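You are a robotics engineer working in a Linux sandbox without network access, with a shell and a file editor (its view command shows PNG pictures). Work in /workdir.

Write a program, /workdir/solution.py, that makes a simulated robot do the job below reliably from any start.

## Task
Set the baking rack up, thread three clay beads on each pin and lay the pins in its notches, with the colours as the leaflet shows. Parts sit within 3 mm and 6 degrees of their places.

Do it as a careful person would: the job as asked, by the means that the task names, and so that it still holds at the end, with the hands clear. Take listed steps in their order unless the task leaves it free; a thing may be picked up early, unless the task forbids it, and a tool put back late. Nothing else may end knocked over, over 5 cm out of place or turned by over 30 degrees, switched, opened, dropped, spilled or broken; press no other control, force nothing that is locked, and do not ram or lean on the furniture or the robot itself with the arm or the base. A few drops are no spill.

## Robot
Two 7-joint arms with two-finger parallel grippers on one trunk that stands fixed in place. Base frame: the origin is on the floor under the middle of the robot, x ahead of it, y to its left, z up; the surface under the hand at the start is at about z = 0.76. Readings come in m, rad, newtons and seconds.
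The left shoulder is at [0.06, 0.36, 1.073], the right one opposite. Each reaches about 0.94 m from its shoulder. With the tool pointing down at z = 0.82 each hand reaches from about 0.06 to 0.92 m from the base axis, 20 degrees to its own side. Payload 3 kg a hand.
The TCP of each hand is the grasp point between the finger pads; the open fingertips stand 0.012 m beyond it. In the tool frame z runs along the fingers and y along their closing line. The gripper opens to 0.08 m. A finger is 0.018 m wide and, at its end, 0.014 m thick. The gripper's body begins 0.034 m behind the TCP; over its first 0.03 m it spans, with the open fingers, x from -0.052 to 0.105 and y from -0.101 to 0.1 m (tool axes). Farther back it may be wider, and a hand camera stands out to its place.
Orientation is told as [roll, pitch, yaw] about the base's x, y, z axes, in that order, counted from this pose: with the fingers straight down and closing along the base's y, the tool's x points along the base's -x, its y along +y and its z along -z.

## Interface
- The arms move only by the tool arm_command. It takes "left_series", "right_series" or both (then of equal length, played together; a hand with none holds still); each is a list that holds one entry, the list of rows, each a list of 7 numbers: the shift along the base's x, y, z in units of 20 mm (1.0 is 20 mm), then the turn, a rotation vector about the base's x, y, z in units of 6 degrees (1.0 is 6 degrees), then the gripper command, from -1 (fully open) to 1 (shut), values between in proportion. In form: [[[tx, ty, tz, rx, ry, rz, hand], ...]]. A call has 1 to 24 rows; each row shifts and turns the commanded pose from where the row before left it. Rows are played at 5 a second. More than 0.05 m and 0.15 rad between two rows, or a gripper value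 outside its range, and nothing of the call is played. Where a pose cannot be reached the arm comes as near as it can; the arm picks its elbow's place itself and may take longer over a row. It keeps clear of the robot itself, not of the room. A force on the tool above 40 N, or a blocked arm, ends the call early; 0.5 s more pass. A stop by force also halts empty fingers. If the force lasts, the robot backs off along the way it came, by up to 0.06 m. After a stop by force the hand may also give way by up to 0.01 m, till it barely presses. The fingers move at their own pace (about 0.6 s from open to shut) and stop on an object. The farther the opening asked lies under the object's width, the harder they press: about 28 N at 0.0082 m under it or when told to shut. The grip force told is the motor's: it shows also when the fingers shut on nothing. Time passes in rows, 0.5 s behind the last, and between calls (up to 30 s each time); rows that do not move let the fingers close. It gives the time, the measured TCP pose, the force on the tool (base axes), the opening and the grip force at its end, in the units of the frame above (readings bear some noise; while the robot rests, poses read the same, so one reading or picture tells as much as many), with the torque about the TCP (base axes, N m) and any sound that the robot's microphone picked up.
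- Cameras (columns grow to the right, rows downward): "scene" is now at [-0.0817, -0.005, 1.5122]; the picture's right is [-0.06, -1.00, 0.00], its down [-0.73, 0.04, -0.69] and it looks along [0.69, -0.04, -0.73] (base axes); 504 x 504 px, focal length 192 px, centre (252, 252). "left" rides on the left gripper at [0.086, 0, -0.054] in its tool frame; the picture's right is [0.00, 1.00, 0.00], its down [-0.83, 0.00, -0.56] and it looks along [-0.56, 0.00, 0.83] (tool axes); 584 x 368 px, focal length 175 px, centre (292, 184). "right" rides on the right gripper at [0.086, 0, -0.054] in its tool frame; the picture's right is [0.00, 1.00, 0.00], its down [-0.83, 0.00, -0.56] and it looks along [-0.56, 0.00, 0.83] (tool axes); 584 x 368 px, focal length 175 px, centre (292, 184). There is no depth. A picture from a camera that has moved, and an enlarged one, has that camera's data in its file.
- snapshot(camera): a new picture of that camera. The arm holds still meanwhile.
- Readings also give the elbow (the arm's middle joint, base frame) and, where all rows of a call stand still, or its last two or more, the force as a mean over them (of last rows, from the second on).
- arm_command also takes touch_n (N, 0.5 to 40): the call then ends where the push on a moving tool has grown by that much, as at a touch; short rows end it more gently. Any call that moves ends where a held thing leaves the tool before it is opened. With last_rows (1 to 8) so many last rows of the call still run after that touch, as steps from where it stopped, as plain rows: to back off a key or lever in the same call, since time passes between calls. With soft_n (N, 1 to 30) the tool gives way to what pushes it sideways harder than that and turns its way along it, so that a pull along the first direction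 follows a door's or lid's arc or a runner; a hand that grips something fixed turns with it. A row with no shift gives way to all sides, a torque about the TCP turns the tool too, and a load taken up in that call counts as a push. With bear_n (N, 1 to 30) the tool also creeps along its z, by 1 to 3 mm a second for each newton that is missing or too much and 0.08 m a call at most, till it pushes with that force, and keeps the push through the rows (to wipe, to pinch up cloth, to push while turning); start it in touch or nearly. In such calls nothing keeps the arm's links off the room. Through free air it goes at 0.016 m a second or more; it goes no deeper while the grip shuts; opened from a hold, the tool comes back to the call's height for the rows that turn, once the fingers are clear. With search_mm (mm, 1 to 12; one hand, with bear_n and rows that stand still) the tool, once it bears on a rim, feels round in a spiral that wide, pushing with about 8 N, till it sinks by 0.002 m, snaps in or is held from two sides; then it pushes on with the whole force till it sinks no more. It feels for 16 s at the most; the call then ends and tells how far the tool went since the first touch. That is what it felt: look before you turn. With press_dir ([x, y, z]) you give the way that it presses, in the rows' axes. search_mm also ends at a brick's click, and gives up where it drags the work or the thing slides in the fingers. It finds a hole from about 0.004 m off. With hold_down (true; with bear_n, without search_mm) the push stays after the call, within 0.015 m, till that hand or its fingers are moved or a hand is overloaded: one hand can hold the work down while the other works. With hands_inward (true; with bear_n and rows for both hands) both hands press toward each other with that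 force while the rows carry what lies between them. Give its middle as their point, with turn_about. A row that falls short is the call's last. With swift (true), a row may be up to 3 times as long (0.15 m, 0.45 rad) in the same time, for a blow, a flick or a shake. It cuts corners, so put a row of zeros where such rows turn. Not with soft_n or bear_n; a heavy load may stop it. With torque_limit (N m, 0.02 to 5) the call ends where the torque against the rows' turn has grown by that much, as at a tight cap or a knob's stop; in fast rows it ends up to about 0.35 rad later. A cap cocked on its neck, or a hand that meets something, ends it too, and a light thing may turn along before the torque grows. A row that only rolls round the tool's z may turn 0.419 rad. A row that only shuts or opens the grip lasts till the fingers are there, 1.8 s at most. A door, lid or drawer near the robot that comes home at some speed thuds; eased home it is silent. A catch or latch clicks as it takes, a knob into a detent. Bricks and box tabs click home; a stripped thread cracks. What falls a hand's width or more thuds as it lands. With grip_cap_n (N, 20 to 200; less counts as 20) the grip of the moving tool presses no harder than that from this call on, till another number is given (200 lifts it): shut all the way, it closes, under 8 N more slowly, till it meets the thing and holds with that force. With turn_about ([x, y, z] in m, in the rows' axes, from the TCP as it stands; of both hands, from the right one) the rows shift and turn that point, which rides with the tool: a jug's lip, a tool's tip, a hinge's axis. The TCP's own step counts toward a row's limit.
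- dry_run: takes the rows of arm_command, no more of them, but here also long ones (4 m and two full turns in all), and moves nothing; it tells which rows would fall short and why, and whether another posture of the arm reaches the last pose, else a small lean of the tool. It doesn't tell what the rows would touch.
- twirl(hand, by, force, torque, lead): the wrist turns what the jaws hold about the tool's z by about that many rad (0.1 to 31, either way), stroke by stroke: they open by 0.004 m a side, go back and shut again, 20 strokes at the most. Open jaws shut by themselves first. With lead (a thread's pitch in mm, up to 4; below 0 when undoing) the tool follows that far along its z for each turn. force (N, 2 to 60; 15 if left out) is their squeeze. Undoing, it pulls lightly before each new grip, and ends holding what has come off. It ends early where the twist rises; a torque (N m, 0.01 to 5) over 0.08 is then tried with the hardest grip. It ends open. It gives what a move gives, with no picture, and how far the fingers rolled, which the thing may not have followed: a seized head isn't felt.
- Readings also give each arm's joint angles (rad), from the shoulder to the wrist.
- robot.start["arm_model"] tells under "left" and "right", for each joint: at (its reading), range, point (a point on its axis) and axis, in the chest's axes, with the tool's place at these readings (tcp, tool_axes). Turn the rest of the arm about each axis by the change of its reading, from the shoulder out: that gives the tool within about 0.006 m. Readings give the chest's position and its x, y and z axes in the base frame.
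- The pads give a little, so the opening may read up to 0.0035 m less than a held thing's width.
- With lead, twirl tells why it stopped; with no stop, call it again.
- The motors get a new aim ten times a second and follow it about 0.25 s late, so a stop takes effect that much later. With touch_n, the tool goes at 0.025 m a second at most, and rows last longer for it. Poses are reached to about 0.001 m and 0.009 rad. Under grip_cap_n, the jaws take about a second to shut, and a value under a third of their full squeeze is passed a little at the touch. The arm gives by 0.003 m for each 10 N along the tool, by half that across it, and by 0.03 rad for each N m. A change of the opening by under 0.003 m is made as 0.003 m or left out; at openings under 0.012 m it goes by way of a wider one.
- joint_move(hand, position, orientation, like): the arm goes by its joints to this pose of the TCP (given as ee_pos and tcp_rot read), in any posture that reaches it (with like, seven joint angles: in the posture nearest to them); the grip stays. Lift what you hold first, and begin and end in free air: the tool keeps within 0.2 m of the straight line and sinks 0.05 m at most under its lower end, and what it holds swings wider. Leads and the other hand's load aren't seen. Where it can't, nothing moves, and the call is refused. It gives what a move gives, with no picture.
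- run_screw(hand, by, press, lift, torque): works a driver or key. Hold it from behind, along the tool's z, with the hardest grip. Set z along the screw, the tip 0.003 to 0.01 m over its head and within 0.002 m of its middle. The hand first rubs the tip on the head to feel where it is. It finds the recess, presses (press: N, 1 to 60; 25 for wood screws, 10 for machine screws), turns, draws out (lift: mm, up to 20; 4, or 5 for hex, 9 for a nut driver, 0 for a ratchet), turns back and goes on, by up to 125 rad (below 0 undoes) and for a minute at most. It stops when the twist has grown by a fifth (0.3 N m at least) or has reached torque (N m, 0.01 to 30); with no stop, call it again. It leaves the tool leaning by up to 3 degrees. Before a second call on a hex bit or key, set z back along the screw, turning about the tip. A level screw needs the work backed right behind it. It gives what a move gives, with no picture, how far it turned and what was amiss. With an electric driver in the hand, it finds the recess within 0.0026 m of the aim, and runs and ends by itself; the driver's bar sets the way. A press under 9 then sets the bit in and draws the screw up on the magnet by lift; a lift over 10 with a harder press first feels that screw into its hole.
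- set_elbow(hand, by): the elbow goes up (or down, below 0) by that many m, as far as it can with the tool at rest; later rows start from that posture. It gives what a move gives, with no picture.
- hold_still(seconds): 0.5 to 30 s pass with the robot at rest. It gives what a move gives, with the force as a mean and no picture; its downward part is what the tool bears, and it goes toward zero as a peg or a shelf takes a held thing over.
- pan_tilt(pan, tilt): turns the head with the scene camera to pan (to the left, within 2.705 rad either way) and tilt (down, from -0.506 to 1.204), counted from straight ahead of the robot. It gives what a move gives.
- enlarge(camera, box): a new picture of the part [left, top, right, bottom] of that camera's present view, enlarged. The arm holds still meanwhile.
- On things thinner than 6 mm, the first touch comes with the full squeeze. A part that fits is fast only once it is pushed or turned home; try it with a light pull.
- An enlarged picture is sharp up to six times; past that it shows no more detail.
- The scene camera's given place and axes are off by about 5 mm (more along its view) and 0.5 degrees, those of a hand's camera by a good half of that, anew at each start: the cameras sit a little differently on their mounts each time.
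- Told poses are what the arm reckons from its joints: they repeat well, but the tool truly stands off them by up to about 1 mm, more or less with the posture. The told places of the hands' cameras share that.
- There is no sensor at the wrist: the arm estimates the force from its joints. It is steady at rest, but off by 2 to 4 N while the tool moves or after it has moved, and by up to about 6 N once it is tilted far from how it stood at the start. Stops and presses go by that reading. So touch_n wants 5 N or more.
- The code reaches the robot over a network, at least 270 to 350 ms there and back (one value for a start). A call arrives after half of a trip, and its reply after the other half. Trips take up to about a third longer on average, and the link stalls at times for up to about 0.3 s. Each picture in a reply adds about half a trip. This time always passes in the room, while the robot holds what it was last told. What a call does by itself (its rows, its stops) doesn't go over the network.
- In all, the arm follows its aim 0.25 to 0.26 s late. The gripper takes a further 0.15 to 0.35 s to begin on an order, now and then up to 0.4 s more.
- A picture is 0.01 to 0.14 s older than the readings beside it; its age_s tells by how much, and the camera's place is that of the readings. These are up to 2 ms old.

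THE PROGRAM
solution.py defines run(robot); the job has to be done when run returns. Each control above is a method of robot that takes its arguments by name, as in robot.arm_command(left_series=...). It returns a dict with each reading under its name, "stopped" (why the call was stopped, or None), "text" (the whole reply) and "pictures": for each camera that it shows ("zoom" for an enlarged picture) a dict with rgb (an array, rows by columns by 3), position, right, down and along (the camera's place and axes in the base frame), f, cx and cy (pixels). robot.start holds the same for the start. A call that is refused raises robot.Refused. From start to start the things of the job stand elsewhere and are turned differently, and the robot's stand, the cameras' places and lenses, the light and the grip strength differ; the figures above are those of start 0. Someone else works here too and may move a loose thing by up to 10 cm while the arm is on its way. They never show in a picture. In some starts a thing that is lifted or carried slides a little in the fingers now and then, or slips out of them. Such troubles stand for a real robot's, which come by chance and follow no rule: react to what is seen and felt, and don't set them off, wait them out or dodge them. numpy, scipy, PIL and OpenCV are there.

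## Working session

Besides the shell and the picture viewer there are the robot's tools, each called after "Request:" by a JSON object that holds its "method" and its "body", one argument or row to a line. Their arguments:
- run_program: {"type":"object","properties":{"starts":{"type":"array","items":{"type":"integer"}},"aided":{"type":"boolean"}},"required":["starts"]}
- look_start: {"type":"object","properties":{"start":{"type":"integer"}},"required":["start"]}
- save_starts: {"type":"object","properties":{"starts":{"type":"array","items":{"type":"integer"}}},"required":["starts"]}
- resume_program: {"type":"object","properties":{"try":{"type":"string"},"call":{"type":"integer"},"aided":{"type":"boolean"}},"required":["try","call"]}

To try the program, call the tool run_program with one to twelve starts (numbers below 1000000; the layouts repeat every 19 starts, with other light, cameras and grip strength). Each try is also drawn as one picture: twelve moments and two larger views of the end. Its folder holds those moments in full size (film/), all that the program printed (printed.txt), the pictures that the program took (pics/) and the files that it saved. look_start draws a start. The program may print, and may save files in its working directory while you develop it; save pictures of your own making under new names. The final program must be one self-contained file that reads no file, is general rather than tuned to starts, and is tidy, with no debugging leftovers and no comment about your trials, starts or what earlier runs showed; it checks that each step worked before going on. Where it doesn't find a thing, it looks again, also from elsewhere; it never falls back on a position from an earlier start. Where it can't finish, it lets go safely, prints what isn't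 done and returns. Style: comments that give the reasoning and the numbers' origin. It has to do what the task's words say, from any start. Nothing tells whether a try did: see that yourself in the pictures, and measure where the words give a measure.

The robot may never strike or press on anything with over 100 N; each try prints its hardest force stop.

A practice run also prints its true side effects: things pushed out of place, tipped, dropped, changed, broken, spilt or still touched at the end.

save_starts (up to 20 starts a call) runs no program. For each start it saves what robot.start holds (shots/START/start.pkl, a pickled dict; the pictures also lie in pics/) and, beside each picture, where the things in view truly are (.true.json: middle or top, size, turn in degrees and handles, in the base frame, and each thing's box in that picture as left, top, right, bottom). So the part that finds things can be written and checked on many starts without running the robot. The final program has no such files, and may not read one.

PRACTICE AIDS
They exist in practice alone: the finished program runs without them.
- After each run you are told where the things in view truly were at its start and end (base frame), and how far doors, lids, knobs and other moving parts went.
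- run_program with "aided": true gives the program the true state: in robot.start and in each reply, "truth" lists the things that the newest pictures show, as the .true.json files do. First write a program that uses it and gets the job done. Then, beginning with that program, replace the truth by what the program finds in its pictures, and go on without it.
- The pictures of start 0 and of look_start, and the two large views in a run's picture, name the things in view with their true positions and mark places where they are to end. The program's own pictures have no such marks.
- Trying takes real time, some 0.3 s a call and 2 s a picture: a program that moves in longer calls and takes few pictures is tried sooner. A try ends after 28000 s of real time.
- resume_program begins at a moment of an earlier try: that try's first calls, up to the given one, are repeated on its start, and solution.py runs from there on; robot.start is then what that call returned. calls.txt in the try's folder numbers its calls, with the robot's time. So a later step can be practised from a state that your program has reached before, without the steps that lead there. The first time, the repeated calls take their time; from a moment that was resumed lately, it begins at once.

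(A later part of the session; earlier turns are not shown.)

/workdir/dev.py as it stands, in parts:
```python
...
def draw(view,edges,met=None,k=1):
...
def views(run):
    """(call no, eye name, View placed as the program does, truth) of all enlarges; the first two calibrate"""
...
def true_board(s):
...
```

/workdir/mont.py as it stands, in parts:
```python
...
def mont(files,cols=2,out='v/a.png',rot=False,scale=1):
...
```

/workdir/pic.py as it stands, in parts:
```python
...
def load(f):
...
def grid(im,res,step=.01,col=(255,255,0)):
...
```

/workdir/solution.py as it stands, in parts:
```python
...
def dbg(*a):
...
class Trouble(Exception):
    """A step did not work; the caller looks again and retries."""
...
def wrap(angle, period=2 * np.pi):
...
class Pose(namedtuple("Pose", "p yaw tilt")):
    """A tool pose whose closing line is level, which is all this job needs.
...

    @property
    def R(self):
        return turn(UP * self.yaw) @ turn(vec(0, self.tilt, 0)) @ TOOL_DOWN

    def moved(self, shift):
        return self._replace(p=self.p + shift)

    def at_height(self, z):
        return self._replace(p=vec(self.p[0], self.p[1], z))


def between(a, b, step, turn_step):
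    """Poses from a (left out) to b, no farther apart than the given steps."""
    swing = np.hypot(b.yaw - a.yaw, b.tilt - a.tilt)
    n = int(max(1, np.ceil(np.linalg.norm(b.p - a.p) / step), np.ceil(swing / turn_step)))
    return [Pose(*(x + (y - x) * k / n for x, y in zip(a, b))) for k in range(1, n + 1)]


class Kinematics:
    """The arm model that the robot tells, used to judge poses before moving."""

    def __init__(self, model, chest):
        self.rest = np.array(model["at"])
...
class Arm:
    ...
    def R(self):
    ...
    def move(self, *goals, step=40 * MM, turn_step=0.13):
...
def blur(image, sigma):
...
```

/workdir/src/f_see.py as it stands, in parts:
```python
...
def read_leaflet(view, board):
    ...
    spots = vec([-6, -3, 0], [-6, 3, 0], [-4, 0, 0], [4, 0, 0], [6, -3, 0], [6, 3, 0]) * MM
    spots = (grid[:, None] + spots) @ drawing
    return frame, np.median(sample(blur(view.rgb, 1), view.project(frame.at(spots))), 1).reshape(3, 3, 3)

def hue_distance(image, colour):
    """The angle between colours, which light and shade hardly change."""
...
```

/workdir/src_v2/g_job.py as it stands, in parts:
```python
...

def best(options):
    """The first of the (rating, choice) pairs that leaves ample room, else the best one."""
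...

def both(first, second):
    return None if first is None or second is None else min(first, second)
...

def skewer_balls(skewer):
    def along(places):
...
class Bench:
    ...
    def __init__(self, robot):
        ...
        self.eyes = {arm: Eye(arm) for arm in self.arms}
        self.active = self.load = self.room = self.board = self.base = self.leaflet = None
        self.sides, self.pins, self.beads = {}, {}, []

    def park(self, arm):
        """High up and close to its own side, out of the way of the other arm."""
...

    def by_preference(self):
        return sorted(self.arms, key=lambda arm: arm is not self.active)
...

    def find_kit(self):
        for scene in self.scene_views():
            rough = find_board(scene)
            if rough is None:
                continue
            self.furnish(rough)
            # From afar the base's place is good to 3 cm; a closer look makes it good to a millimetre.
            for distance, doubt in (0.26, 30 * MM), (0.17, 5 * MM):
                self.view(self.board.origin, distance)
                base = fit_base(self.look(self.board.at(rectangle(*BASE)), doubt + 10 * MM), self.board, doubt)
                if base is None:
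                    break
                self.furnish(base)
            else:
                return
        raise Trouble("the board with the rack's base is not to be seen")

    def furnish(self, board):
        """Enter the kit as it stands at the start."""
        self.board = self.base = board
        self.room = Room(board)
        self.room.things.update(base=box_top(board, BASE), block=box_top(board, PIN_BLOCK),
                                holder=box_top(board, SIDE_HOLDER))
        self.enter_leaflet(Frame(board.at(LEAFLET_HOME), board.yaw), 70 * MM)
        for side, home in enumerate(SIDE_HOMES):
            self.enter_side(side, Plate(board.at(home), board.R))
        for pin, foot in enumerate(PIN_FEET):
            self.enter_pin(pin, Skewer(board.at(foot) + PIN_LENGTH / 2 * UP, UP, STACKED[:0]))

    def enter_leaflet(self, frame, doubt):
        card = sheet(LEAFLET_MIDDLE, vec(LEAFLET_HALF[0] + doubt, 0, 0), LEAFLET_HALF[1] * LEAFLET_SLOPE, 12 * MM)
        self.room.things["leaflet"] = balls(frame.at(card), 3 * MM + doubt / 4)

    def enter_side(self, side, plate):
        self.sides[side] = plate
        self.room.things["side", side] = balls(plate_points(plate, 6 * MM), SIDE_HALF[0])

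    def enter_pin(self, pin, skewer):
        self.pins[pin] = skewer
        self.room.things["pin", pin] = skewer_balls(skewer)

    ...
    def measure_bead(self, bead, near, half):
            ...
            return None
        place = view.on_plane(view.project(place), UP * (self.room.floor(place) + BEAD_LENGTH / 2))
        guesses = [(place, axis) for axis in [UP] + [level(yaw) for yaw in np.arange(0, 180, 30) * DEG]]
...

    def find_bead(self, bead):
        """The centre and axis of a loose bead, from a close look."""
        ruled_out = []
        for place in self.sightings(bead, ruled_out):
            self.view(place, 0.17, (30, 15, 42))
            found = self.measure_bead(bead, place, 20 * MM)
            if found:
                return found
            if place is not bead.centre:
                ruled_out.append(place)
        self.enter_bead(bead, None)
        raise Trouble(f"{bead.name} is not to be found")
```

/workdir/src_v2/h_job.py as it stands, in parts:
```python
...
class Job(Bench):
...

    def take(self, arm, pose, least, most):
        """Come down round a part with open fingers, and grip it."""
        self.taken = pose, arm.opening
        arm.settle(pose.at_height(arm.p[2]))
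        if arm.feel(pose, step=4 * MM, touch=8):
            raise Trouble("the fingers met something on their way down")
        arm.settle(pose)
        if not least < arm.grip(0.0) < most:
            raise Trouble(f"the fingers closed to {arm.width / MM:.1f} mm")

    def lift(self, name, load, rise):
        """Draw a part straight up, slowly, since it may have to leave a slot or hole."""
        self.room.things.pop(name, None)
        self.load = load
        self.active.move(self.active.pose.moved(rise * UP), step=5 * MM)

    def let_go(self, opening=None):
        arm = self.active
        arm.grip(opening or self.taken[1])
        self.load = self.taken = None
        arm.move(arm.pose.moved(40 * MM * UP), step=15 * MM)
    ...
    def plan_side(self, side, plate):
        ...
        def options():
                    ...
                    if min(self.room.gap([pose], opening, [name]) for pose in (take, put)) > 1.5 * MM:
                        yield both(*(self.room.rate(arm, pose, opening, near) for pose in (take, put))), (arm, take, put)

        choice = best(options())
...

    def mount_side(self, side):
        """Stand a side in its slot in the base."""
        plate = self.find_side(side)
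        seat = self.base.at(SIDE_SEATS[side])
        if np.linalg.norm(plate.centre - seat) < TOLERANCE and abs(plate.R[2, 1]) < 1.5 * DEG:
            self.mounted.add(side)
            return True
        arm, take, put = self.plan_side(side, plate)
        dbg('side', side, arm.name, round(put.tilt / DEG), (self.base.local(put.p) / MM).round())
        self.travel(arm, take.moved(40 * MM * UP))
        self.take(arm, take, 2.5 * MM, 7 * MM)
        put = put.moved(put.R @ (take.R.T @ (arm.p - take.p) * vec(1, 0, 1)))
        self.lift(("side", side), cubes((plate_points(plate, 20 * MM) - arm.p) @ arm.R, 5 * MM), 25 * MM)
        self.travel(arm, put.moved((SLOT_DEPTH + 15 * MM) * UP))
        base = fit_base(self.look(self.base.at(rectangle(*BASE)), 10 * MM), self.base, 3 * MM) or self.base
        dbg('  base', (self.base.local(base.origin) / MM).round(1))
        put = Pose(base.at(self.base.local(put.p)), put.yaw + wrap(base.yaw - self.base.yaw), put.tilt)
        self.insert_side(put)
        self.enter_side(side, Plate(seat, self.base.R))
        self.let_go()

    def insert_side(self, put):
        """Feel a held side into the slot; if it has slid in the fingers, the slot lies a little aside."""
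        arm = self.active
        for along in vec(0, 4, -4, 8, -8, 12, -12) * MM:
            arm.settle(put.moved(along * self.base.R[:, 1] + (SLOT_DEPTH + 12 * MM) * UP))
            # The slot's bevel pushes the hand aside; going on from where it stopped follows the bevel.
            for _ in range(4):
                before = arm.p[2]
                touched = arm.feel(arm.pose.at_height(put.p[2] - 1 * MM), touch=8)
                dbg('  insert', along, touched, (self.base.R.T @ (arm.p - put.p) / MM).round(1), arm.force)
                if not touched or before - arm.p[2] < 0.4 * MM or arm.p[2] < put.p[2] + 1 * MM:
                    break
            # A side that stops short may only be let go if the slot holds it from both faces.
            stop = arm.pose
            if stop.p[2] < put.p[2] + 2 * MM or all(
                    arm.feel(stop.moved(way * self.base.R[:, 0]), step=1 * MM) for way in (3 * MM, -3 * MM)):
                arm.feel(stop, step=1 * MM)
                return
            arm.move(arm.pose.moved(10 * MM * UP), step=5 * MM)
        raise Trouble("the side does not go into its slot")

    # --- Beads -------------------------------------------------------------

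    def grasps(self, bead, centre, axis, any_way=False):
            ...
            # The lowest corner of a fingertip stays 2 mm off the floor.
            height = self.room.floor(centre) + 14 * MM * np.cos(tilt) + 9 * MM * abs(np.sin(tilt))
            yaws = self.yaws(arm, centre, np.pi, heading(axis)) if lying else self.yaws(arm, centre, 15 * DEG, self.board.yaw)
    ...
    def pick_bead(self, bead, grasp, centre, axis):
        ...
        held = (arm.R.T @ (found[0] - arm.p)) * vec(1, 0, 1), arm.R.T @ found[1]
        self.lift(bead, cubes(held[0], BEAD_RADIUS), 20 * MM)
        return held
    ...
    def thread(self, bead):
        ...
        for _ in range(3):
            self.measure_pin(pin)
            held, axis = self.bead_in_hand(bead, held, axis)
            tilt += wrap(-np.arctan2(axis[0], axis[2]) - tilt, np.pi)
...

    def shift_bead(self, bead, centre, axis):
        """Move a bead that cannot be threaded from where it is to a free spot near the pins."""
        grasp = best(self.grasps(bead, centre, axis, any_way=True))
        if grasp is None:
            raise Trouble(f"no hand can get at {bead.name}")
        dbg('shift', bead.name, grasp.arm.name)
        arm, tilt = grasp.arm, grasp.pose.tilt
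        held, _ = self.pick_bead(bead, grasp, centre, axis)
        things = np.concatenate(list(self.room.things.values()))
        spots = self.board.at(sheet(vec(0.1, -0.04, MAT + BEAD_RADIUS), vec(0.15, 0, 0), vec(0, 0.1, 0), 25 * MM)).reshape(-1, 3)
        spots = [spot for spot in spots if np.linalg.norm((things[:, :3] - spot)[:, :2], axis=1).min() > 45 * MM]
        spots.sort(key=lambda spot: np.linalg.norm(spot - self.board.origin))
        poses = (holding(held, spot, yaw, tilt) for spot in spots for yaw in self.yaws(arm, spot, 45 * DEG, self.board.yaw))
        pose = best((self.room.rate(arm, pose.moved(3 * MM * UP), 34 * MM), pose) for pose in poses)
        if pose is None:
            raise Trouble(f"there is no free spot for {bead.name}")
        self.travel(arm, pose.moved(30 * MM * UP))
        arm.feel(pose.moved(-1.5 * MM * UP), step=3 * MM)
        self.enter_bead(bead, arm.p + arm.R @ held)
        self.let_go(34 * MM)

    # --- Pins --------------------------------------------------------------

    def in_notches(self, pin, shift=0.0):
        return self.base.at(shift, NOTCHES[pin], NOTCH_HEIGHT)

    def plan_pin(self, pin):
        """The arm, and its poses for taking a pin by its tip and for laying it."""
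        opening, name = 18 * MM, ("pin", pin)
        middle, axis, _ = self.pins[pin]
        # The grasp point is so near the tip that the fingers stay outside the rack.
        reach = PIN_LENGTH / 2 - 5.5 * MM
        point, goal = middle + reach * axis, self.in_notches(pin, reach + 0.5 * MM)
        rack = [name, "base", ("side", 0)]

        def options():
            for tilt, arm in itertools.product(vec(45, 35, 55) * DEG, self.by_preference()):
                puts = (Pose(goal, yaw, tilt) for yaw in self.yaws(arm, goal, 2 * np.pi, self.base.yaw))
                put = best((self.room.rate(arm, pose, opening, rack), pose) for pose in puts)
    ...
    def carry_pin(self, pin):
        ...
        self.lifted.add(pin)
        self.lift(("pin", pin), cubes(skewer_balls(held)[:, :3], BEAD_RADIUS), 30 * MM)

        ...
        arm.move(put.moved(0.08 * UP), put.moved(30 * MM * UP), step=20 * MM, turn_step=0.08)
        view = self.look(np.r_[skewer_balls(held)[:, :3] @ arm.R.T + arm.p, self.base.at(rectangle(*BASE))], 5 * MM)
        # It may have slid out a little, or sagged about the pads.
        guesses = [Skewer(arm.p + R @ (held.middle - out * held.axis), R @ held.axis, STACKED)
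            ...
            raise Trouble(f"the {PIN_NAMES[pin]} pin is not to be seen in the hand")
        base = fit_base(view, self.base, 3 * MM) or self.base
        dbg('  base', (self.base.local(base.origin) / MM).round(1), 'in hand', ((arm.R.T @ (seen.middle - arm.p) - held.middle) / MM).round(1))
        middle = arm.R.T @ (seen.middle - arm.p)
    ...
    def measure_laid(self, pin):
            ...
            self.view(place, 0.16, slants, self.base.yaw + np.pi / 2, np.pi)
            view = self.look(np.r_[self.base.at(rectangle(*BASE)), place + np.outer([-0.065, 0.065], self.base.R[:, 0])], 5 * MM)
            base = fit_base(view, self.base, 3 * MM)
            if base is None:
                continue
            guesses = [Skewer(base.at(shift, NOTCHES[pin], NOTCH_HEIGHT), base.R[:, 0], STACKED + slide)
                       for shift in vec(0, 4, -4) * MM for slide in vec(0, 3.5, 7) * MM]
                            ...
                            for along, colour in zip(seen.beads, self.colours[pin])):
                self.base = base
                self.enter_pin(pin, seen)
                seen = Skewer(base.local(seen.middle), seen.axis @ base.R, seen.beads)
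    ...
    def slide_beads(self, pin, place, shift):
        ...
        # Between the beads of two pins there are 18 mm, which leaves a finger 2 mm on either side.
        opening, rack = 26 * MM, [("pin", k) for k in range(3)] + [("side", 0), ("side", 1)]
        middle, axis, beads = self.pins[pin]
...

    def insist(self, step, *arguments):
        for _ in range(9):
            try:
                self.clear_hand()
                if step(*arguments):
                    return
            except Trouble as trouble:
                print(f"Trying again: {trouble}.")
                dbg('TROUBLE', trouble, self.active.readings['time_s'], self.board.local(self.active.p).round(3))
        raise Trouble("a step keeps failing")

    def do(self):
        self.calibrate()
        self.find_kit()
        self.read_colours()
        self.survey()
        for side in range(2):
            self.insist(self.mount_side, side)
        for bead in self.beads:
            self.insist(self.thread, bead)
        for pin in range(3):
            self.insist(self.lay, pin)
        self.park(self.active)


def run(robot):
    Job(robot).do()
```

View /workdir/v/a.png

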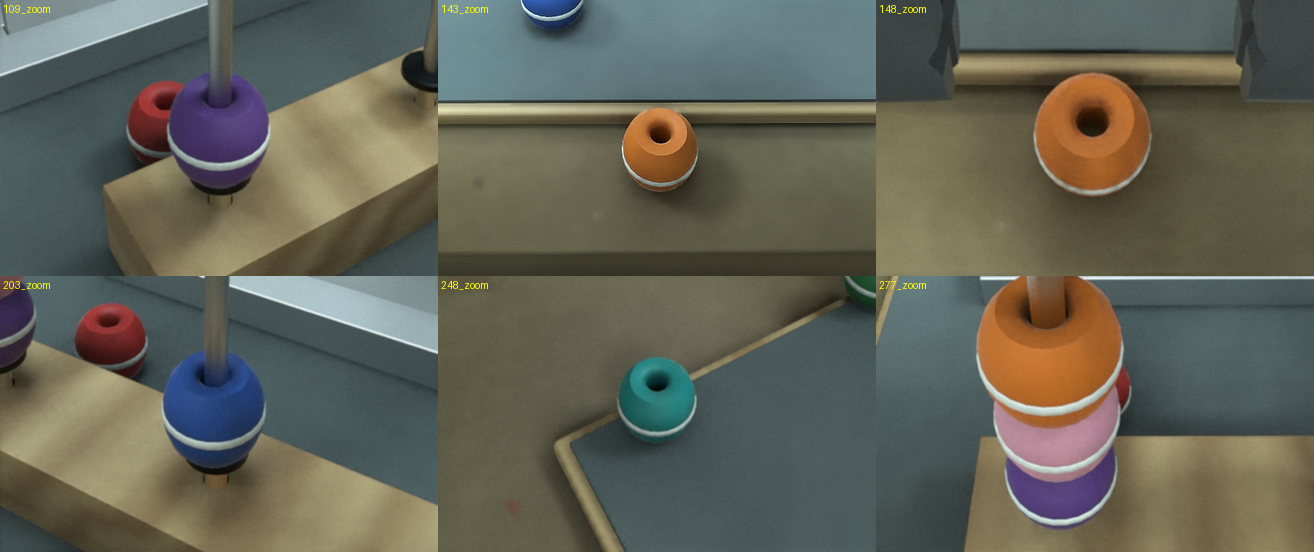

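```bash
cd /workdir; cat > t2.py <<'E'
from dev import *
ims=[]
for run,st,I in (('runs/019_start2',2,(115,119)),('runs/019_start3',3,(217,265))):
    S=views(run); B=true_board(st)
    for s in S[:8]:
        f=read_leaflet(s.view,B)
        if f: C=f[1]; print('leaflet',s.i); break
    for s in S:
      if s.i in I:
        v=s.view
        for t in s.truth:
            if t['name']!='clay bead' or t['centre'][2]>.782: continue
            T=vec(*t['centre'])
            if not v.shows(T,90): continue
            seen=np.nanmedian(sample(v.rgb,v.project(sheet(T,*(6.5*MM*across(unit(T-v.position))),1.5*MM).reshape(-1,3))),0)
            col=C.reshape(-1,3)[hue_distance(C.reshape(-1,3),seen).argmin()]
            sc,pl=spot_bead(v,col,T,20*MM,unit(T-v.position)); print(seen,col,hue_distance(seen,col)/DEG,sc,(pl-T)/MM)
            ims.append(draw(v,[silhouette(v,v.colours,T,UP,BEAD_PROFILE,np.arange(0,360,5)*DEG)]))
mont(ims,2,scale=.8)
E
python3 t2.py
```

```text
leaflet 2
[170.84439   86.40492   35.613945] [153.46832  93.86232  65.56615] 10.479892 0.08651737123727798 [7.87171824 0.17583034 4.359488  ]
[178.21544   90.00607   38.897068] [153.46832  93.86232  65.56615] 10.053322 0.08132391422986984 [ 9.8904684  14.9895332   3.56966794]
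leaflet 2
[50.655052 32.19046  66.22816 ] [nan nan nan] nan 0.0 [12.55492468 10.2629006  10.07704012]
[172.88693   96.685646  45.748405] [nan nan nan] nan 0.0 [11.87805666 14.31371025  4.30458697]
```

```bash
cd /workdir; cat > ed.py <<'E'
def sub(f,a,b):
    f='src/'+f; s=open(f).read(); assert s.count(a)==1,(f,a,s.count(a)); open(f,'w').write(s.replace(a,b))
def cut(f,a,b,new):
    f='src/'+f; s=open(f).read(); i=s.index(a); j=s.index(b,i) if b else len(s); open(f,'w').write(s[:i]+new+s[j:])
E
python3 - <<'E'
from ed import *
F='f_see.py'
cut(F,'''    spots = (grid[:, None] + spots) @ drawing''','def hue_distance','''    seen = sample(blur(view.rgb, 1), view.project(frame.at((grid[:, None] + spots) @ drawing)))
    colours = np.median(seen, 1)
    scatter = np.median([hue_distance(disc, colour) for disc, colour in zip(seen, colours)], 1)
    dbg('   leaflet', (scatter / DEG).round(1))
    return (frame, colours.reshape(3, 3, 3)) if (scatter < 3 * DEG).all() else None


''')
F='g_job.py'
cut(F,'def best(','def both','''def best(options, least=0.0):
    """The first of the (rating, choice) pairs that leaves ample room, else the best one above least."""
    top, found = least, None
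    for rating, choice in options:
        if rating is not None and rating > top * 1.03:
            top, found = rating, choice
            if top > 1.8:
                break
    return found


''')
sub(F,'''self.room = self.board = self.base = self.leaflet = None
''','''self.room = self.leaflet = None
''')
cut(F,'    def park(','    def by_preference','''    @property
    def board(self):
        return self.room.board

    @property
    def base(self):
        return self.room.base

    def park(self, arm):
        pose = arm.kinematics.parked
        if np.linalg.norm(arm.p - pose.p) > 20 * MM:
            arm.move(*(self.room.route(arm, pose) if self.room else [arm.pose.at_height(pose.p[2]), pose]))

    def travel(self, arm, pose):
        if arm is not self.active:
            self.park(self.arms[arm is self.arms[0]])
            self.active = arm
        self.heading_for = arm, pose
        arm.raise_elbow()
        arm.move(*self.room.route(arm, pose, self.load))

''')
sub(F,'self.active = self.load = self.room','self.active = self.heading_for = self.load = self.room')
cut(F,'    def find_kit','        self.enter_leaflet(Frame','''    def find_kit(self):
        for scene in self.scene_views():
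            rough = find_board(scene)
            if rough is None:
                continue
            self.furnish(rough)
            # From afar the board's place is good to 3 cm; a closer look makes it good to a millimetre.
            for distance, doubt in (0.3, 30 * MM), (0.25, 15 * MM):
                part = rectangle(-0.21, BOARD[1], MAT, 0.1, BOARD[4] + 10 * MM)
                self.view(self.board.at(part.mean(0)), distance)
                board = fit_board(self.look(self.board.at(part), doubt), self.board, doubt)
                if board is None:
                    break
                self.furnish(board)
            else:
                return
        raise Trouble("the board is not to be seen")

    def see_base(self, points=()):
        """Look at the base, and at some points with it, from where the hand is.

        Returns the picture if the base is in it near where it was, else None.
        """
        view = self.look(np.r_[self.base.at(rectangle(*BASE)), np.reshape(points, (-1, 3))], 12 * MM)
        base = fit_base(view, self.base)
        if base is None:
            return None
        dbg('  base', (self.board.local(base.origin) / MM).round(1), round((base.yaw - self.board.yaw) / DEG, 1))
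        self.room.base = base
        return view

    def find_base(self):
        """The base is loose, so it is looked up whenever something is to go on it."""
        for slants in (0, 20, 38), (25, 38, 10):
            self.view(self.base.origin, 0.19, slants)
            if self.see_base():
                return
            self.view(self.base.origin, 0.3, slants)
            view = self.look(self.base.at(rectangle(0, 0, 0, 0.17, 0.17)))
            self.room.base = fit_base(view, self.base, 0.125) or self.base
        raise Trouble("the rack's base is not to be found")

    def furnish(self, board):
        """Enter the kit as it is laid out."""
        self.room = Room(board)
''')
sub(F,'''        place = view.on_plane(view.project(place), UP * (self.room.floor(place) + BEAD_LENGTH / 2))''',
'''        place = view.on_plane(view.project(place), UP * (self.room.floor(place, 0.0) + BEAD_LENGTH / 2))''')
cut(F,'    def find_bead',None,'''    def find_bead(self, bead):
        """The centre and axis of a loose bead, from a close look."""
        ruled_out = []
        for place in self.sightings(bead, ruled_out):
            # Something may stand in the way of one look.
            for unlike in 0, 1:
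                self.view(place, 0.17, (30, 15, 42), unlike=[self.active.pose.yaw] * unlike)
                found = self.measure_bead(bead, place, 20 * MM)
                if found:
                    return found
            if place is not bead.centre:
                ruled_out.append(place)
        self.enter_bead(bead, None)
        raise Trouble(f"{bead.name} is not to be found")
''')

F='h_job.py'
cut(F,'    def take(','    def let_go','''    def take(self, arm, pose, least, most):
        """Come down round a part with open fingers, and grip it."""
        self.taken = pose, arm.opening
        arm.settle(pose.at_height(arm.p[2]))
        if arm.feel(pose, step=4 * MM, touch=8):
            if arm.p[2] - pose.p[2] > 2 * MM:
                raise Trouble("the fingers met something on their way down")
            pose = pose.at_height(arm.p[2] + 1 * MM)
        arm.settle(pose)
        if not least < arm.grip(0.0) < most:
            raise Trouble(f"the fingers closed to {arm.width / MM:.1f} mm")

    def lift(self, name, points, radius, rise):
        """Draw a part straight up, slowly, since it may have to leave a slot or hole."""
        arm = self.active
        self.room.things.pop(name, None)
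        self.load = cubes((points - arm.p) @ arm.R, radius)
        arm.move(arm.pose.moved(rise * UP), step=5 * MM)

''')
sub(F,'''["side", 1), "base", "holder"]'''.replace('["','("'),'''("side", 1)]''')
sub(F,'''                        yield both(*(self.room.rate(arm, pose, opening, near) for pose in (take, put))), (arm, take, put)
''','''                        rating = both(*(self.room.rate(arm, pose, opening, near) for pose in (take, put)))
                        # The farther from its middle a side is held, the more a slight turn moves its far end.
                        yield rating and rating * (1 - 3 * abs(along)), (arm, take, put)
''')
cut(F,'    def mount_side','    # --- Beads','''    def mount_side(self, side):
        """Stand a side in its slot in the base."""
        self.find_base()
        plate = self.find_side(side)
        base, seat = self.base, self.base.at(SIDE_SEATS[side])
        if np.linalg.norm(plate.centre - seat) < TOLERANCE and abs(plate.R[2, 1]) < 1.5 * DEG:
            self.mounted.add(side)
            return True
        arm, take, put = self.plan_side(side, plate)
        dbg('side', side, arm.name, round(put.tilt / DEG), (self.base.local(put.p) / MM).round())
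        self.travel(arm, take.moved(40 * MM * UP))
        self.take(arm, take, 2.5 * MM, 7 * MM)
        put = put.moved(put.R @ (take.R.T @ (arm.p - take.p) * vec(1, 0, 1)))
        self.lift(("side", side), plate_points(plate, 20 * MM), 5 * MM, 35 * MM)
        self.travel(arm, put.moved(55 * MM * UP))
        if not self.see_base():
            raise Trouble("the rack's base is no longer where it was")
        self.insert_side(Pose(self.base.at(base.local(put.p)), put.yaw + wrap(self.base.yaw - base.yaw), put.tilt))
        self.enter_side(side, Plate(self.base.at(SIDE_SEATS[side]), self.base.R))
        self.let_go()

    def insert_side(self, put):
        """Feel a held side into its slot, which is only 1.5 mm wider."""
        arm = self.active
        # Setting it on the base beside the slot levels it, and tells how far down it hangs from the fingers.
        beside = put.moved(-8 * MM * np.sign(self.base.local(put.p)[0]) * self.base.R[:, 0])
        arm.move(beside.at_height(arm.p[2]), beside.moved(30 * MM * UP), step=10 * MM)
        if not arm.feel(beside, touch=8):
            raise Trouble("the side does not meet the base")
        rim = arm.p[2]
        arm.move(beside.at_height(rim + 5 * MM), step=5 * MM)
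        arm.settle(put.at_height(rim + 5 * MM))
        arm.feel(put.at_height(rim - SLOT_DEPTH - 1 * MM), touch=8)
        dbg('  insert rim', round((rim - put.p[2]) / MM, 1), (self.base.R.T @ (arm.p - put.p) / MM).round(1), arm.force)
        # Circling would drag the base along once the side is in, so that is only for a side left on the rim.
        if arm.p[2] > rim - 2 * MM:
            arm.search()
            dbg('  searched', (self.base.R.T @ (arm.p - put.p) / MM).round(1), arm.force)
        if arm.p[2] > rim - 3.5 * MM:
            raise Trouble("the side does not go into its slot")

''')
sub(F,'height = self.room.floor(centre) + 14','height = self.room.floor(centre, 0.0) + 14')
sub(F,'self.lift(bead, cubes(held[0], BEAD_RADIUS), 20 * MM)','self.lift(bead, found[0], BEAD_RADIUS, 25 * MM)')
cut(F,'    def shift_bead','    # --- Pins','''    def shift_bead(self, bead, centre, axis):
        """Move a bead from a cramped place to a free spot on the mat."""
        grasp = best(self.grasps(bead, centre, axis, any_way=True))
        if grasp is None:
            raise Trouble(f"no hand can get at {bead.name}")
        dbg('shift', bead.name, grasp.arm.name, round(grasp.pose.tilt / DEG), grasp.opening)
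        arm, tilt = grasp.arm, grasp.pose.tilt
        held, _ = self.pick_bead(bead, grasp, centre, axis)
        things = np.concatenate(list(self.room.things.values()))
        spots = self.board.at(sheet(vec(0.1, -0.04, MAT + BEAD_LENGTH / 2), vec(0.15, 0, 0), vec(0, 0.1, 0), 20 * MM))
        spots = [spot for spot in spots.reshape(-1, 3) if not within(BASE, self.base.local(spot), 45 * MM)
                 and np.linalg.norm((things[:, :3] - spot)[:, :2], axis=1).min() > 45 * MM]
        spots.sort(key=lambda spot: np.linalg.norm(spot - self.board.origin))
        poses = (holding(held, spot, yaw, tilt) for spot in spots for yaw in self.yaws(arm, spot, 45 * DEG, self.board.yaw))
        pose = best((self.room.rate(arm, pose.moved(3 * MM * UP), 34 * MM), pose) for pose in poses)
        if pose is None:
            raise Trouble(f"there is no free spot for {bead.name}")
        self.travel(arm, pose.moved(30 * MM * UP))
        arm.feel(pose.moved(-1 * MM * UP), step=3 * MM)
        self.enter_bead(bead, arm.p + arm.R @ held)
        self.let_go(34 * MM)

    def free_bead(self, bead):
        """Move a bead while it can be reached, if the rack and the threaded pins would shut it in."""
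        if bead.centre is None:
            return True
        now = dict(self.room.things)
        for side, seat in enumerate(SIDE_SEATS):
            self.room.things["side", side] = side_balls(Plate(self.base.at(seat), self.base.R))
        for pin in range(bead.pin + 1):
            self.room.things["pin", pin] = skewer_balls(self.pins[pin]._replace(beads=STACKED))
        later = best(self.grasps(bead, bead.centre, UP), least=1.2)
        self.room.things = now
        if later or not best(self.grasps(bead, bead.centre, UP)):
            return True
        self.shift_bead(bead, *self.find_bead(bead))

''')
sub(F,'''rack = [name, "base", ("side", 0)]''','''rack = [name, ("side", 0)]''')
sub(F,'''self.lift(("pin", pin), cubes(skewer_balls(held)[:, :3], BEAD_RADIUS), 30 * MM)''','''self.lift(("pin", pin), skewer_balls(self.pins[pin])[:, :3], BEAD_RADIUS, 40 * MM)''')
sub(F,'''        view = self.look(np.r_[skewer_balls(held)[:, :3] @ arm.R.T + arm.p, self.base.at(rectangle(*BASE))], 5 * MM)
''','''        view = self.see_base(skewer_balls(held)[:, :3] @ arm.R.T + arm.p)
        if view is None:
            raise Trouble("the rack's base is no longer where it was")
''')
sub(F,'''        base = fit_base(view, self.base, 3 * MM) or self.base
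        dbg('  base', (self.base.local(base.origin) / MM).round(1), 'in hand',''','''        base = self.base
        dbg('  pin in hand',''')
sub(F,'''            view = self.look(np.r_[self.base.at(rectangle(*BASE)), place + np.outer([-0.065, 0.065], self.base.R[:, 0])], 5 * MM)
            base = fit_base(view, self.base, 3 * MM)
            if base is None:
                continue
''','''            view = self.see_base(place + np.outer([-0.06, 0.06], self.base.R[:, 0]))
            if view is None:
                continue
            base = self.base
''')
sub(F,'''                self.base = base
                self.enter_pin(pin, seen)''','''                self.enter_pin(pin, seen)''')
sub(F,'''            self.measure_pin(pin)
            return self.carry_pin(pin)''','''            self.find_base()
            self.measure_pin(pin)
            return self.carry_pin(pin)''')
cut(F,'    def insist',None,'''    def insist(self, step, *arguments):
        """Repeat a step until it sees its work done."""
        self.room.mishaps.clear()
        for _ in range(9):
            try:
                self.clear_hand()
                if step(*arguments):
                    return
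            except Trouble as trouble:
                print(f"Trying again: {trouble}.")
                dbg('TROUBLE', trouble, self.active.readings['time_s'], self.board.local(self.active.p).round(3))
                self.room.mishaps.append(self.heading_for)
        raise Trouble("a step keeps failing")

    def do(self):
        self.calibrate()
        self.find_kit()
        self.read_colours()
        self.survey()
        for bead in self.beads:
            self.insist(self.free_bead, bead)
        for side in range(2):
            self.insist(self.mount_side, side)
        for bead in self.beads:
            self.insist(self.thread, bead)
        for pin in range(3):
            self.insist(self.lay, pin)
        self.park(self.active)


def run(robot):
    Job(robot).do()
''')
F='g_job.py'
sub(F,'''def skewer_balls''','''def side_balls(plate):
    return balls(plate_points(plate, 6 * MM), SIDE_HALF[0])


def skewer_balls''')
sub(F,'''balls(plate_points(plate, 6 * MM), SIDE_HALF[0])

    def enter_pin''','''side_balls(plate)

    def enter_pin''')
E
./mk.sh; python3 -m pyflakes solution.py 2>&1 | head; grep -n "self.base =\|self.board =" solution.py
cat > sim.py <<'E'
"""offline planning check for all layouts"""
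from dev import *
import dev
from tab import things
dev._quiet=True
class Rb:
    def __init__(s,st): s.start=pickle.load(open(f'shots/{st}/start.pkl','rb'))
def setup(st):
    j=Job(Rb(st)); j.furnish(true_board(st)); j.active=j.arms[0]
    T=things(st)
    lf=[t for t in T if 'leaflet' in t['name']]
    bs=[t for t in T if t['name']=='clay bead']
    j.beads=[Bead(k//3,k%3,None) for k in range(len(bs))]
    for b,t in zip(j.beads,bs): j.enter_bead(b,vec(*t['centre'])); b.t=t
    return j
if __name__=='__main__':
  for st in map(int,sys.argv[1:]):
    j=setup(st); t0=time.time(); out=[]
    for side in range(2):
        arm,take,put=j.plan_side(side,j.sides[side]); out.append('%s t%d v%d'%(arm.name[0],round(put.tilt/DEG),round(j.base.local(put.p)[1]/MM)))
        j.enter_side(side,Plate(j.base.at(SIDE_SEATS[side]),j.base.R))
    for p in range(3): j.enter_pin(p,j.pins[p]._replace(beads=STACKED))
    for b in j.beads:
        top=0
        for r,g in j.grasps(b,b.centre,UP):
            top=max(top,r or 0)
            if top>1.8: break
        if top<1.8: out.append('%s %.2f'%((j.board.local(b.centre)/MM).round(),top))
    print(st,len(j.beads),round(time.time()-t0,1),out)
E
python3 sim.py $(seq 0 18)
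```

```text
python3.13: No module named pyflakes
567:        self.board = self.base = board
0 9 1.2 ['l t0 v32', 'l t0 v7']
1 9 2.7 ['l t0 v32', 'l t0 v7']
2 9 4.1 ['l t0 v32', 'l t0 v7', '[-101.   34.   -4.] 0.00']
3 9 2.5 ['l t0 v-32', 'l t0 v-52', '[-174.  -67.   -4.] 1.67']
4 9 1.6 ['l t0 v-32', 'l t0 v7']
5 9 5.9 ['l t0 v-32', 'l t0 v8', '[   3. -145.   -4.] 1.66', '[250. 152. -13.] 0.00', '[ -39. -176.   -4.] 1.43']
6 9 2.2 ['l t0 v32', 'l t0 v7', '[246. 125. -13.] 0.00']
7 8 1.2 ['l t0 v-32', 'l t0 v-52']
8 9 1.4 ['l t0 v-32', 'l t0 v-52']
9 9 1.9 ['l t0 v32', 'l t0 v7', '[266. 156. -13.] 0.00']
10 9 1.6 ['l t0 v32', 'l t0 v7', '[270. 123. -13.] 0.00']
11 9 1.5 ['l t0 v-32', 'l t0 v7', '[-103.  -14.   -4.] 0.00']
12 9 1.5 ['l t0 v32', 'l t0 v7']
13 9 1.7 ['l t0 v-32', 'l t0 v-52', '[-105.   -7.   -4.] 0.00']
14 9 1.1 ['l t0 v-32', 'l t0 v-52']
15 9 1.4 ['l t0 v32', 'l t0 v7']
16 9 1.1 ['l t0 v-32', 'l t0 v-52']
17 9 1.4 ['l t0 v-32', 'l t0 v-52']
18 9 1.2 ['l t0 v-32', 'l t0 v7']
```

```bash
cd /workdir; cat > t2.py <<'E'
from dev import *
from tab import things
for run,st in (('runs/019_start2',2),('runs/019_start3',3),('runs/019_start5',5)):
    S=views(run); B=true_board(st)
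    for s in S[3:8]:
        f=read_leaflet(s.view,B)
        if f:
            t=[t for t in things(st) if 'leaflet' in t['name']][0]
            print(s.i,Frame(vec(*t['centre']),t['yaw']*DEG).local(f[0].origin).round(4),f[0].yaw/DEG-t['yaw'],t['size'])
E
python3 t2.py
```

```text
   leaflet [0.4 0.2 0.3 0.4 0.1 0.3 0.4 0.3 0.3]Traceback (most recent call last):
  File "/workdir/t2.py", line 8, in <module>
    t=[t for t in things(st) if 'leaflet' in t['name']][0]
      ~~~~~~~~~~~~~~~~~~~~~~~~~~~~~~~~~~~~~~~~~~~~~~~~~^^^
IndexError: list index out of range
```

```bash
cd /workdir; cat > t2.py <<'E'
from dev import *
from tab import things
for run,st in (('runs/019_start2',2),('runs/019_start3',3),('runs/019_start5',5),('runs/019_start0',0)):
    S=views(run); B=true_board(st)
    t=[t for s in S for t in s.truth if 'leaflet' in t['name']][0]
    for s in S[3:8]:
        f=read_leaflet(s.view,B)
        if f:
            print(s.i,Frame(vec(*t['centre']),t['yaw']*DEG).local(f[0].origin).round(4),f[0].yaw/DEG-t['yaw'],t['size'],B.local(f[0].origin).round(3))
print([st for st in range(19) if not any('leaflet' in t['name'] for t in things(st))])
E
python3 t2.py
```

```text
   leaflet [0.4 0.2 0.3 0.4 0.1 0.3 0.4 0.3 0.3]
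9 [ 0.1272 -0.0641 -0.0728] -0.3390257593621868 [0.42, 0.193, 0.265] [0.11  0.174 0.037]
   leaflet [0.3 0.1 0.1 0.4 0.  0.2 0.4 0.1 0.4]
10 [ 0.1264 -0.0655 -0.0722] -0.11235979195771506 [0.42, 0.193, 0.265] [0.171 0.188 0.038]
   leaflet [0.4 0.1 0.2 0.2 0.  0.4 0.6 0.3 0.4]
9 [ 0.1244 -0.0655 -0.0737] -0.09262045108395967 [0.42, 0.193, 0.265] [0.066 0.179 0.036]
   leaflet [0.2 0.1 0.5 0.4 0.1 0.4 0.5 0.2 0.4]
9 [ 0.1267 -0.0632 -0.0723] -0.36929112238718176 [0.42, 0.193, 0.265] [0.152 0.195 0.038]
[0, 1, 2, 4, 5, 6, 9, 10, 11, 14, 15, 16, 17]
```

Request:
{"method": "run_program", "body": {
  "starts": [2,5,9,13],
  "aided": true
}}

```text
start 2: the program ran to its end; ended at 41 s after 19 calls; force stops 0; side effects: none; picture: runs/021_start2/film.png
truly, at the start (base frame, m): notched rack side middle [0.485, 0.615, 0.797], turned -90.0 degrees; notched rack side middle [0.485, 0.575, 0.797], turned -90.0 degrees; bead pin middle [0.42, 0.5, 0.835], turned -90.0 degrees; clay bead middle [0.362, 0.432, 0.779], turned 54.0 degrees; clay bead middle [0.422, 0.273, 0.779], turned 84.0 degrees; clay bead middle [0.306, 0.272, 0.77], turned 167.0 degrees; bead pin middle [0.485, 0.5, 0.835], turned -90.0 degrees; clay bead middle [0.361, 0.309, 0.779], turned 23.0 degrees; clay bead middle [0.5, 0.114, 0.779], turned -38.0 degrees; clay bead middle [0.59, 0.07, 0.779], turned 62.0 degrees; bead pin middle [0.55, 0.5, 0.835], turned -90.0 degrees; clay bead middle [0.544, 0.461, 0.779], turned 144.0 degrees; clay bead middle [0.445, 0.098, 0.779], turned -109.0 degrees; clay bead middle [0.497, 0.065, 0.779], turned 75.0 degrees; bead board middle [0.47, 0.36, 0.775], turned -90.0 degrees; baking rack base middle [0.51, 0.36, 0.776], turned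 -90.0 degrees
truly, at the end (base frame, m): notched rack side middle [0.485, 0.615, 0.797], turned -90.0 degrees; notched rack side middle [0.485, 0.575, 0.797], turned -90.0 degrees; bead pin middle [0.42, 0.5, 0.835], turned -90.0 degrees; clay bead middle [0.362, 0.432, 0.779], turned 54.0 degrees; clay bead middle [0.422, 0.273, 0.779], turned 84.0 degrees; clay bead middle [0.306, 0.272, 0.77], turned 167.0 degrees; bead pin middle [0.485, 0.5, 0.835], turned -90.0 degrees; clay bead middle [0.361, 0.309, 0.779], turned 23.0 degrees; clay bead middle [0.5, 0.114, 0.779], turned -38.0 degrees; clay bead middle [0.59, 0.07, 0.779], turned 62.0 degrees; bead pin middle [0.55, 0.5, 0.835], turned -90.0 degrees; clay bead middle [0.544, 0.461, 0.779], turned 144.0 degrees; clay bead middle [0.445, 0.098, 0.779], turned -109.0 degrees; clay bead middle [0.497, 0.065, 0.779], turned 75.0 degrees; bead board middle [0.47, 0.36, 0.775], turned -90.0 degrees; baking rack base middle [0.51, 0.36, 0.776], turned -90.0 degrees
 File "solution.py", line 1837, in run
    Job(robot).do()
    ~~~~~~~~~~~~~^^
  File "solution.py", line 1822, in do
    self.find_kit()
    ~~~~~~~~~~~~~^^
  File "solution.py", line 1216, in find_kit
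    raise Trouble("the board is not to be seen")
<run_path>.Trouble: the board is not to be seen

start 5: the program ran to its end; ended at 1666 s after 672 calls; force stops 0; side effects: none; picture: runs/021_start5/film.png
truly, at the start (base frame, m): notched rack side middle [0.435, 0.665, 0.797], turned -90.0 degrees; notched rack side middle [0.435, 0.625, 0.797], turned -90.0 degrees; bead pin middle [0.37, 0.55, 0.835], turned -90.0 degrees; clay bead middle [0.494, 0.177, 0.779], turned -9.0 degrees; clay bead middle [0.315, 0.407, 0.779], turned 110.0 degrees; clay bead middle [0.461, 0.593, 0.779], turned -153.0 degrees; bead pin middle [0.435, 0.55, 0.835], turned -90.0 degrees; clay bead middle [0.275, 0.074, 0.77], turned 76.0 degrees; clay bead middle [0.612, 0.16, 0.77], turned 151.0 degrees; clay bead middle [0.354, 0.224, 0.779], turned 23.0 degrees; bead pin middle [0.5, 0.55, 0.835], turned -90.0 degrees; clay bead middle [0.284, 0.449, 0.779], turned 171.0 degrees; clay bead middle [0.503, 0.118, 0.779], turned -32.0 degrees; clay bead middle [0.297, 0.189, 0.779], turned -101.0 degrees; baking rack base middle [0.46, 0.41, 0.776], turned -90.0 degrees; bead board middle [0.42, 0.41, 0.775], turned -90.0 degrees
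truly, at the end (base frame, m): notched rack side middle [0.46, 0.448, 0.797], turned -90.0 degrees; notched rack side middle [0.46, 0.372, 0.797], turned -90.0 degrees; bead pin middle [0.302, 0.517, 0.783], turned -58.0 degrees; clay bead middle [0.5, 0.431, 0.809], turned 0.0 degrees; clay bead middle [0.5, 0.411, 0.809], turned 25.0 degrees; clay bead middle [0.5, 0.391, 0.809], turned 180.0 degrees; bead pin middle [0.46, 0.41, 0.809], turned 0.0 degrees; clay bead middle [0.46, 0.43, 0.809], turned 180.0 degrees; clay bead middle [0.46, 0.41, 0.809], turned -180.0 degrees; clay bead middle [0.46, 0.39, 0.809], turned 0.0 degrees; bead pin middle [0.5, 0.409, 0.809], turned 0.0 degrees; clay bead middle [0.316, 0.526, 0.785], turned 101.0 degrees; clay bead middle [0.3, 0.515, 0.782], turned -60.0 degrees; clay bead middle [0.283, 0.504, 0.78], turned -52.0 degrees; bead board middle [0.42, 0.41, 0.775], turned -90.0 degrees; baking rack base middle [0.46, 0.41, 0.776], turned -90.0 degrees
Trying again: the right hand does not reach its pose.
Trying again: the right hand does not reach its pose.
Trying again: the right hand does not reach its pose.
Trying again: the right hand does not reach its pose.
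Trying again: the near pin does not go into its notches.
Trying again: the near pin is not to be seen in the block.
Trying again: the near pin is not to be seen in the block.
Trying again: the near pin is not to be seen in the block.
Trying again: the left hand does not reach its pose.
Trying again: the near pin is not to be seen in the block.
Trying again: the near pin is not to be seen in the block.
Trying again: the near pin is not to be seen in the block.
Trying again: the near pin is not to be seen in the block.
"solution.py", line 1837, in run
    Job(robot).do()
    ~~~~~~~~~~~~~^^
  File "solution.py", line 1832, in do
    self.insist(self.lay, pin)
    ~~~~~~~~~~~^^^^^^^^^^^^^^^
  File "solution.py", line 1818, in insist
    raise Trouble("a step keeps failing")
<run_path>.Trouble: a step keeps failing

start 9: the program ran to its end; ended at 893 s after 420 calls; force stops 0; side effects: none; picture: runs/021_start9/film.png
truly, at the start (base frame, m): notched rack side middle [0.585, 0.665, 0.797], turned -90.0 degrees; notched rack side middle [0.585, 0.625, 0.797], turned -90.0 degrees; bead pin middle [0.52, 0.55, 0.835], turned -90.0 degrees; clay bead middle [0.568, 0.096, 0.77], turned 139.0 degrees; clay bead middle [0.407, 0.309, 0.77], turned 12.0 degrees; clay bead middle [0.474, 0.463, 0.779], turned 159.0 degrees; bead pin middle [0.585, 0.55, 0.835], turned -90.0 degrees; clay bead middle [0.655, 0.241, 0.779], turned 10.0 degrees; clay bead middle [0.67, 0.096, 0.77], turned 161.0 degrees; clay bead middle [0.471, 0.132, 0.779], turned -102.0 degrees; bead pin middle [0.65, 0.55, 0.835], turned -90.0 degrees; clay bead middle [0.454, 0.181, 0.779], turned 63.0 degrees; clay bead middle [0.766, 0.144, 0.77], turned 150.0 degrees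; clay bead middle [0.408, 0.239, 0.77], turned 119.0 degrees; bead board middle [0.57, 0.41, 0.775], turned -90.0 degrees; baking rack base middle [0.61, 0.41, 0.776], turned -90.0 degrees
truly, at the end (base frame, m): notched rack side middle [0.61, 0.448, 0.797], turned -90.0 degrees; notched rack side middle [0.61, 0.371, 0.797], turned -90.0 degrees; bead pin middle [0.571, 0.409, 0.809], turned 180.0 degrees; clay bead middle [0.65, 0.43, 0.809], turned 180.0 degrees; clay bead middle [0.65, 0.409, 0.809], turned 180.0 degrees; clay bead middle [0.65, 0.389, 0.809], turned -13.0 degrees; bead pin middle [0.611, 0.409, 0.809], turned 180.0 degrees; clay bead middle [0.611, 0.43, 0.809], turned 180.0 degrees; clay bead middle [0.61, 0.41, 0.809], turned 0.0 degrees; clay bead middle [0.611, 0.39, 0.809], turned 180.0 degrees; bead pin middle [0.65, 0.409, 0.809], turned 0.0 degrees; clay bead middle [0.571, 0.43, 0.809], turned 0.0 degrees; clay bead middle [0.571, 0.41, 0.809], turned 0.0 degrees; clay bead middle [0.57, 0.39, 0.809], turned 0.0 degrees

start 13: the program ran to its end; ended at 886 s after 431 calls; force stops 0; side effects: none; picture: runs/021_start13/film.png
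truly, at the start (base frame, m): notched rack side middle [0.884, 0.198, 0.797], turned -135.0 degrees; notched rack side middle [0.856, 0.17, 0.797], turned -135.0 degrees; bead pin middle [0.757, 0.163, 0.835], turned -135.0 degrees; clay bead middle [0.791, 0.079, 0.779], turned -135.0 degrees; clay bead middle [0.609, 0.056, 0.779], turned 86.0 degrees; clay bead middle [0.617, -0.163, 0.779], turned 58.0 degrees; bead pin middle [0.803, 0.117, 0.835], turned -135.0 degrees; clay bead middle [0.631, -0.042, 0.779], turned 135.0 degrees; clay bead middle [0.574, 0.174, 0.77], turned -154.0 degrees; clay bead middle [0.528, -0.097, 0.779], turned 168.0 degrees; bead pin middle [0.849, 0.071, 0.835], turned -135.0 degrees; clay bead middle [0.588, -0.235, 0.779], turned -62.0 degrees; clay bead middle [0.548, -0.152, 0.779], turned -85.0 degrees; clay bead middle [0.437, -0.034, 0.779], turned -172.0 degrees; bead rack leaflet middle [0.868, -0.192, 0.893], turned -135.0 degrees; baking rack base middle [0.721, 0.0, 0.776], turned -135.0 degrees
truly, at the end (base frame, m): notched rack side middle [0.748, 0.027, 0.797], turned -135.0 degrees; notched rack side middle [0.694, -0.027, 0.797], turned -135.0 degrees; bead pin middle [0.692, 0.028, 0.809], turned 135.0 degrees; clay bead middle [0.764, -0.014, 0.809], turned 135.0 degrees; clay bead middle [0.749, -0.028, 0.809], turned -45.0 degrees; clay bead middle [0.735, -0.042, 0.809], turned -45.0 degrees; bead pin middle [0.721, 0.0, 0.809], turned 135.0 degrees; clay bead middle [0.736, 0.015, 0.809], turned 135.0 degrees; clay bead middle [0.722, 0.0, 0.809], turned 135.0 degrees; clay bead middle [0.708, -0.014, 0.809], turned 135.0 degrees; bead pin middle [0.749, -0.029, 0.809], turned 135.0 degrees;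 clay bead middle [0.707, 0.043, 0.809], turned -45.0 degrees; clay bead middle [0.693, 0.029, 0.809], turned 135.0 degrees; clay bead middle [0.678, 0.015, 0.809], turned 135.0 degrees
```

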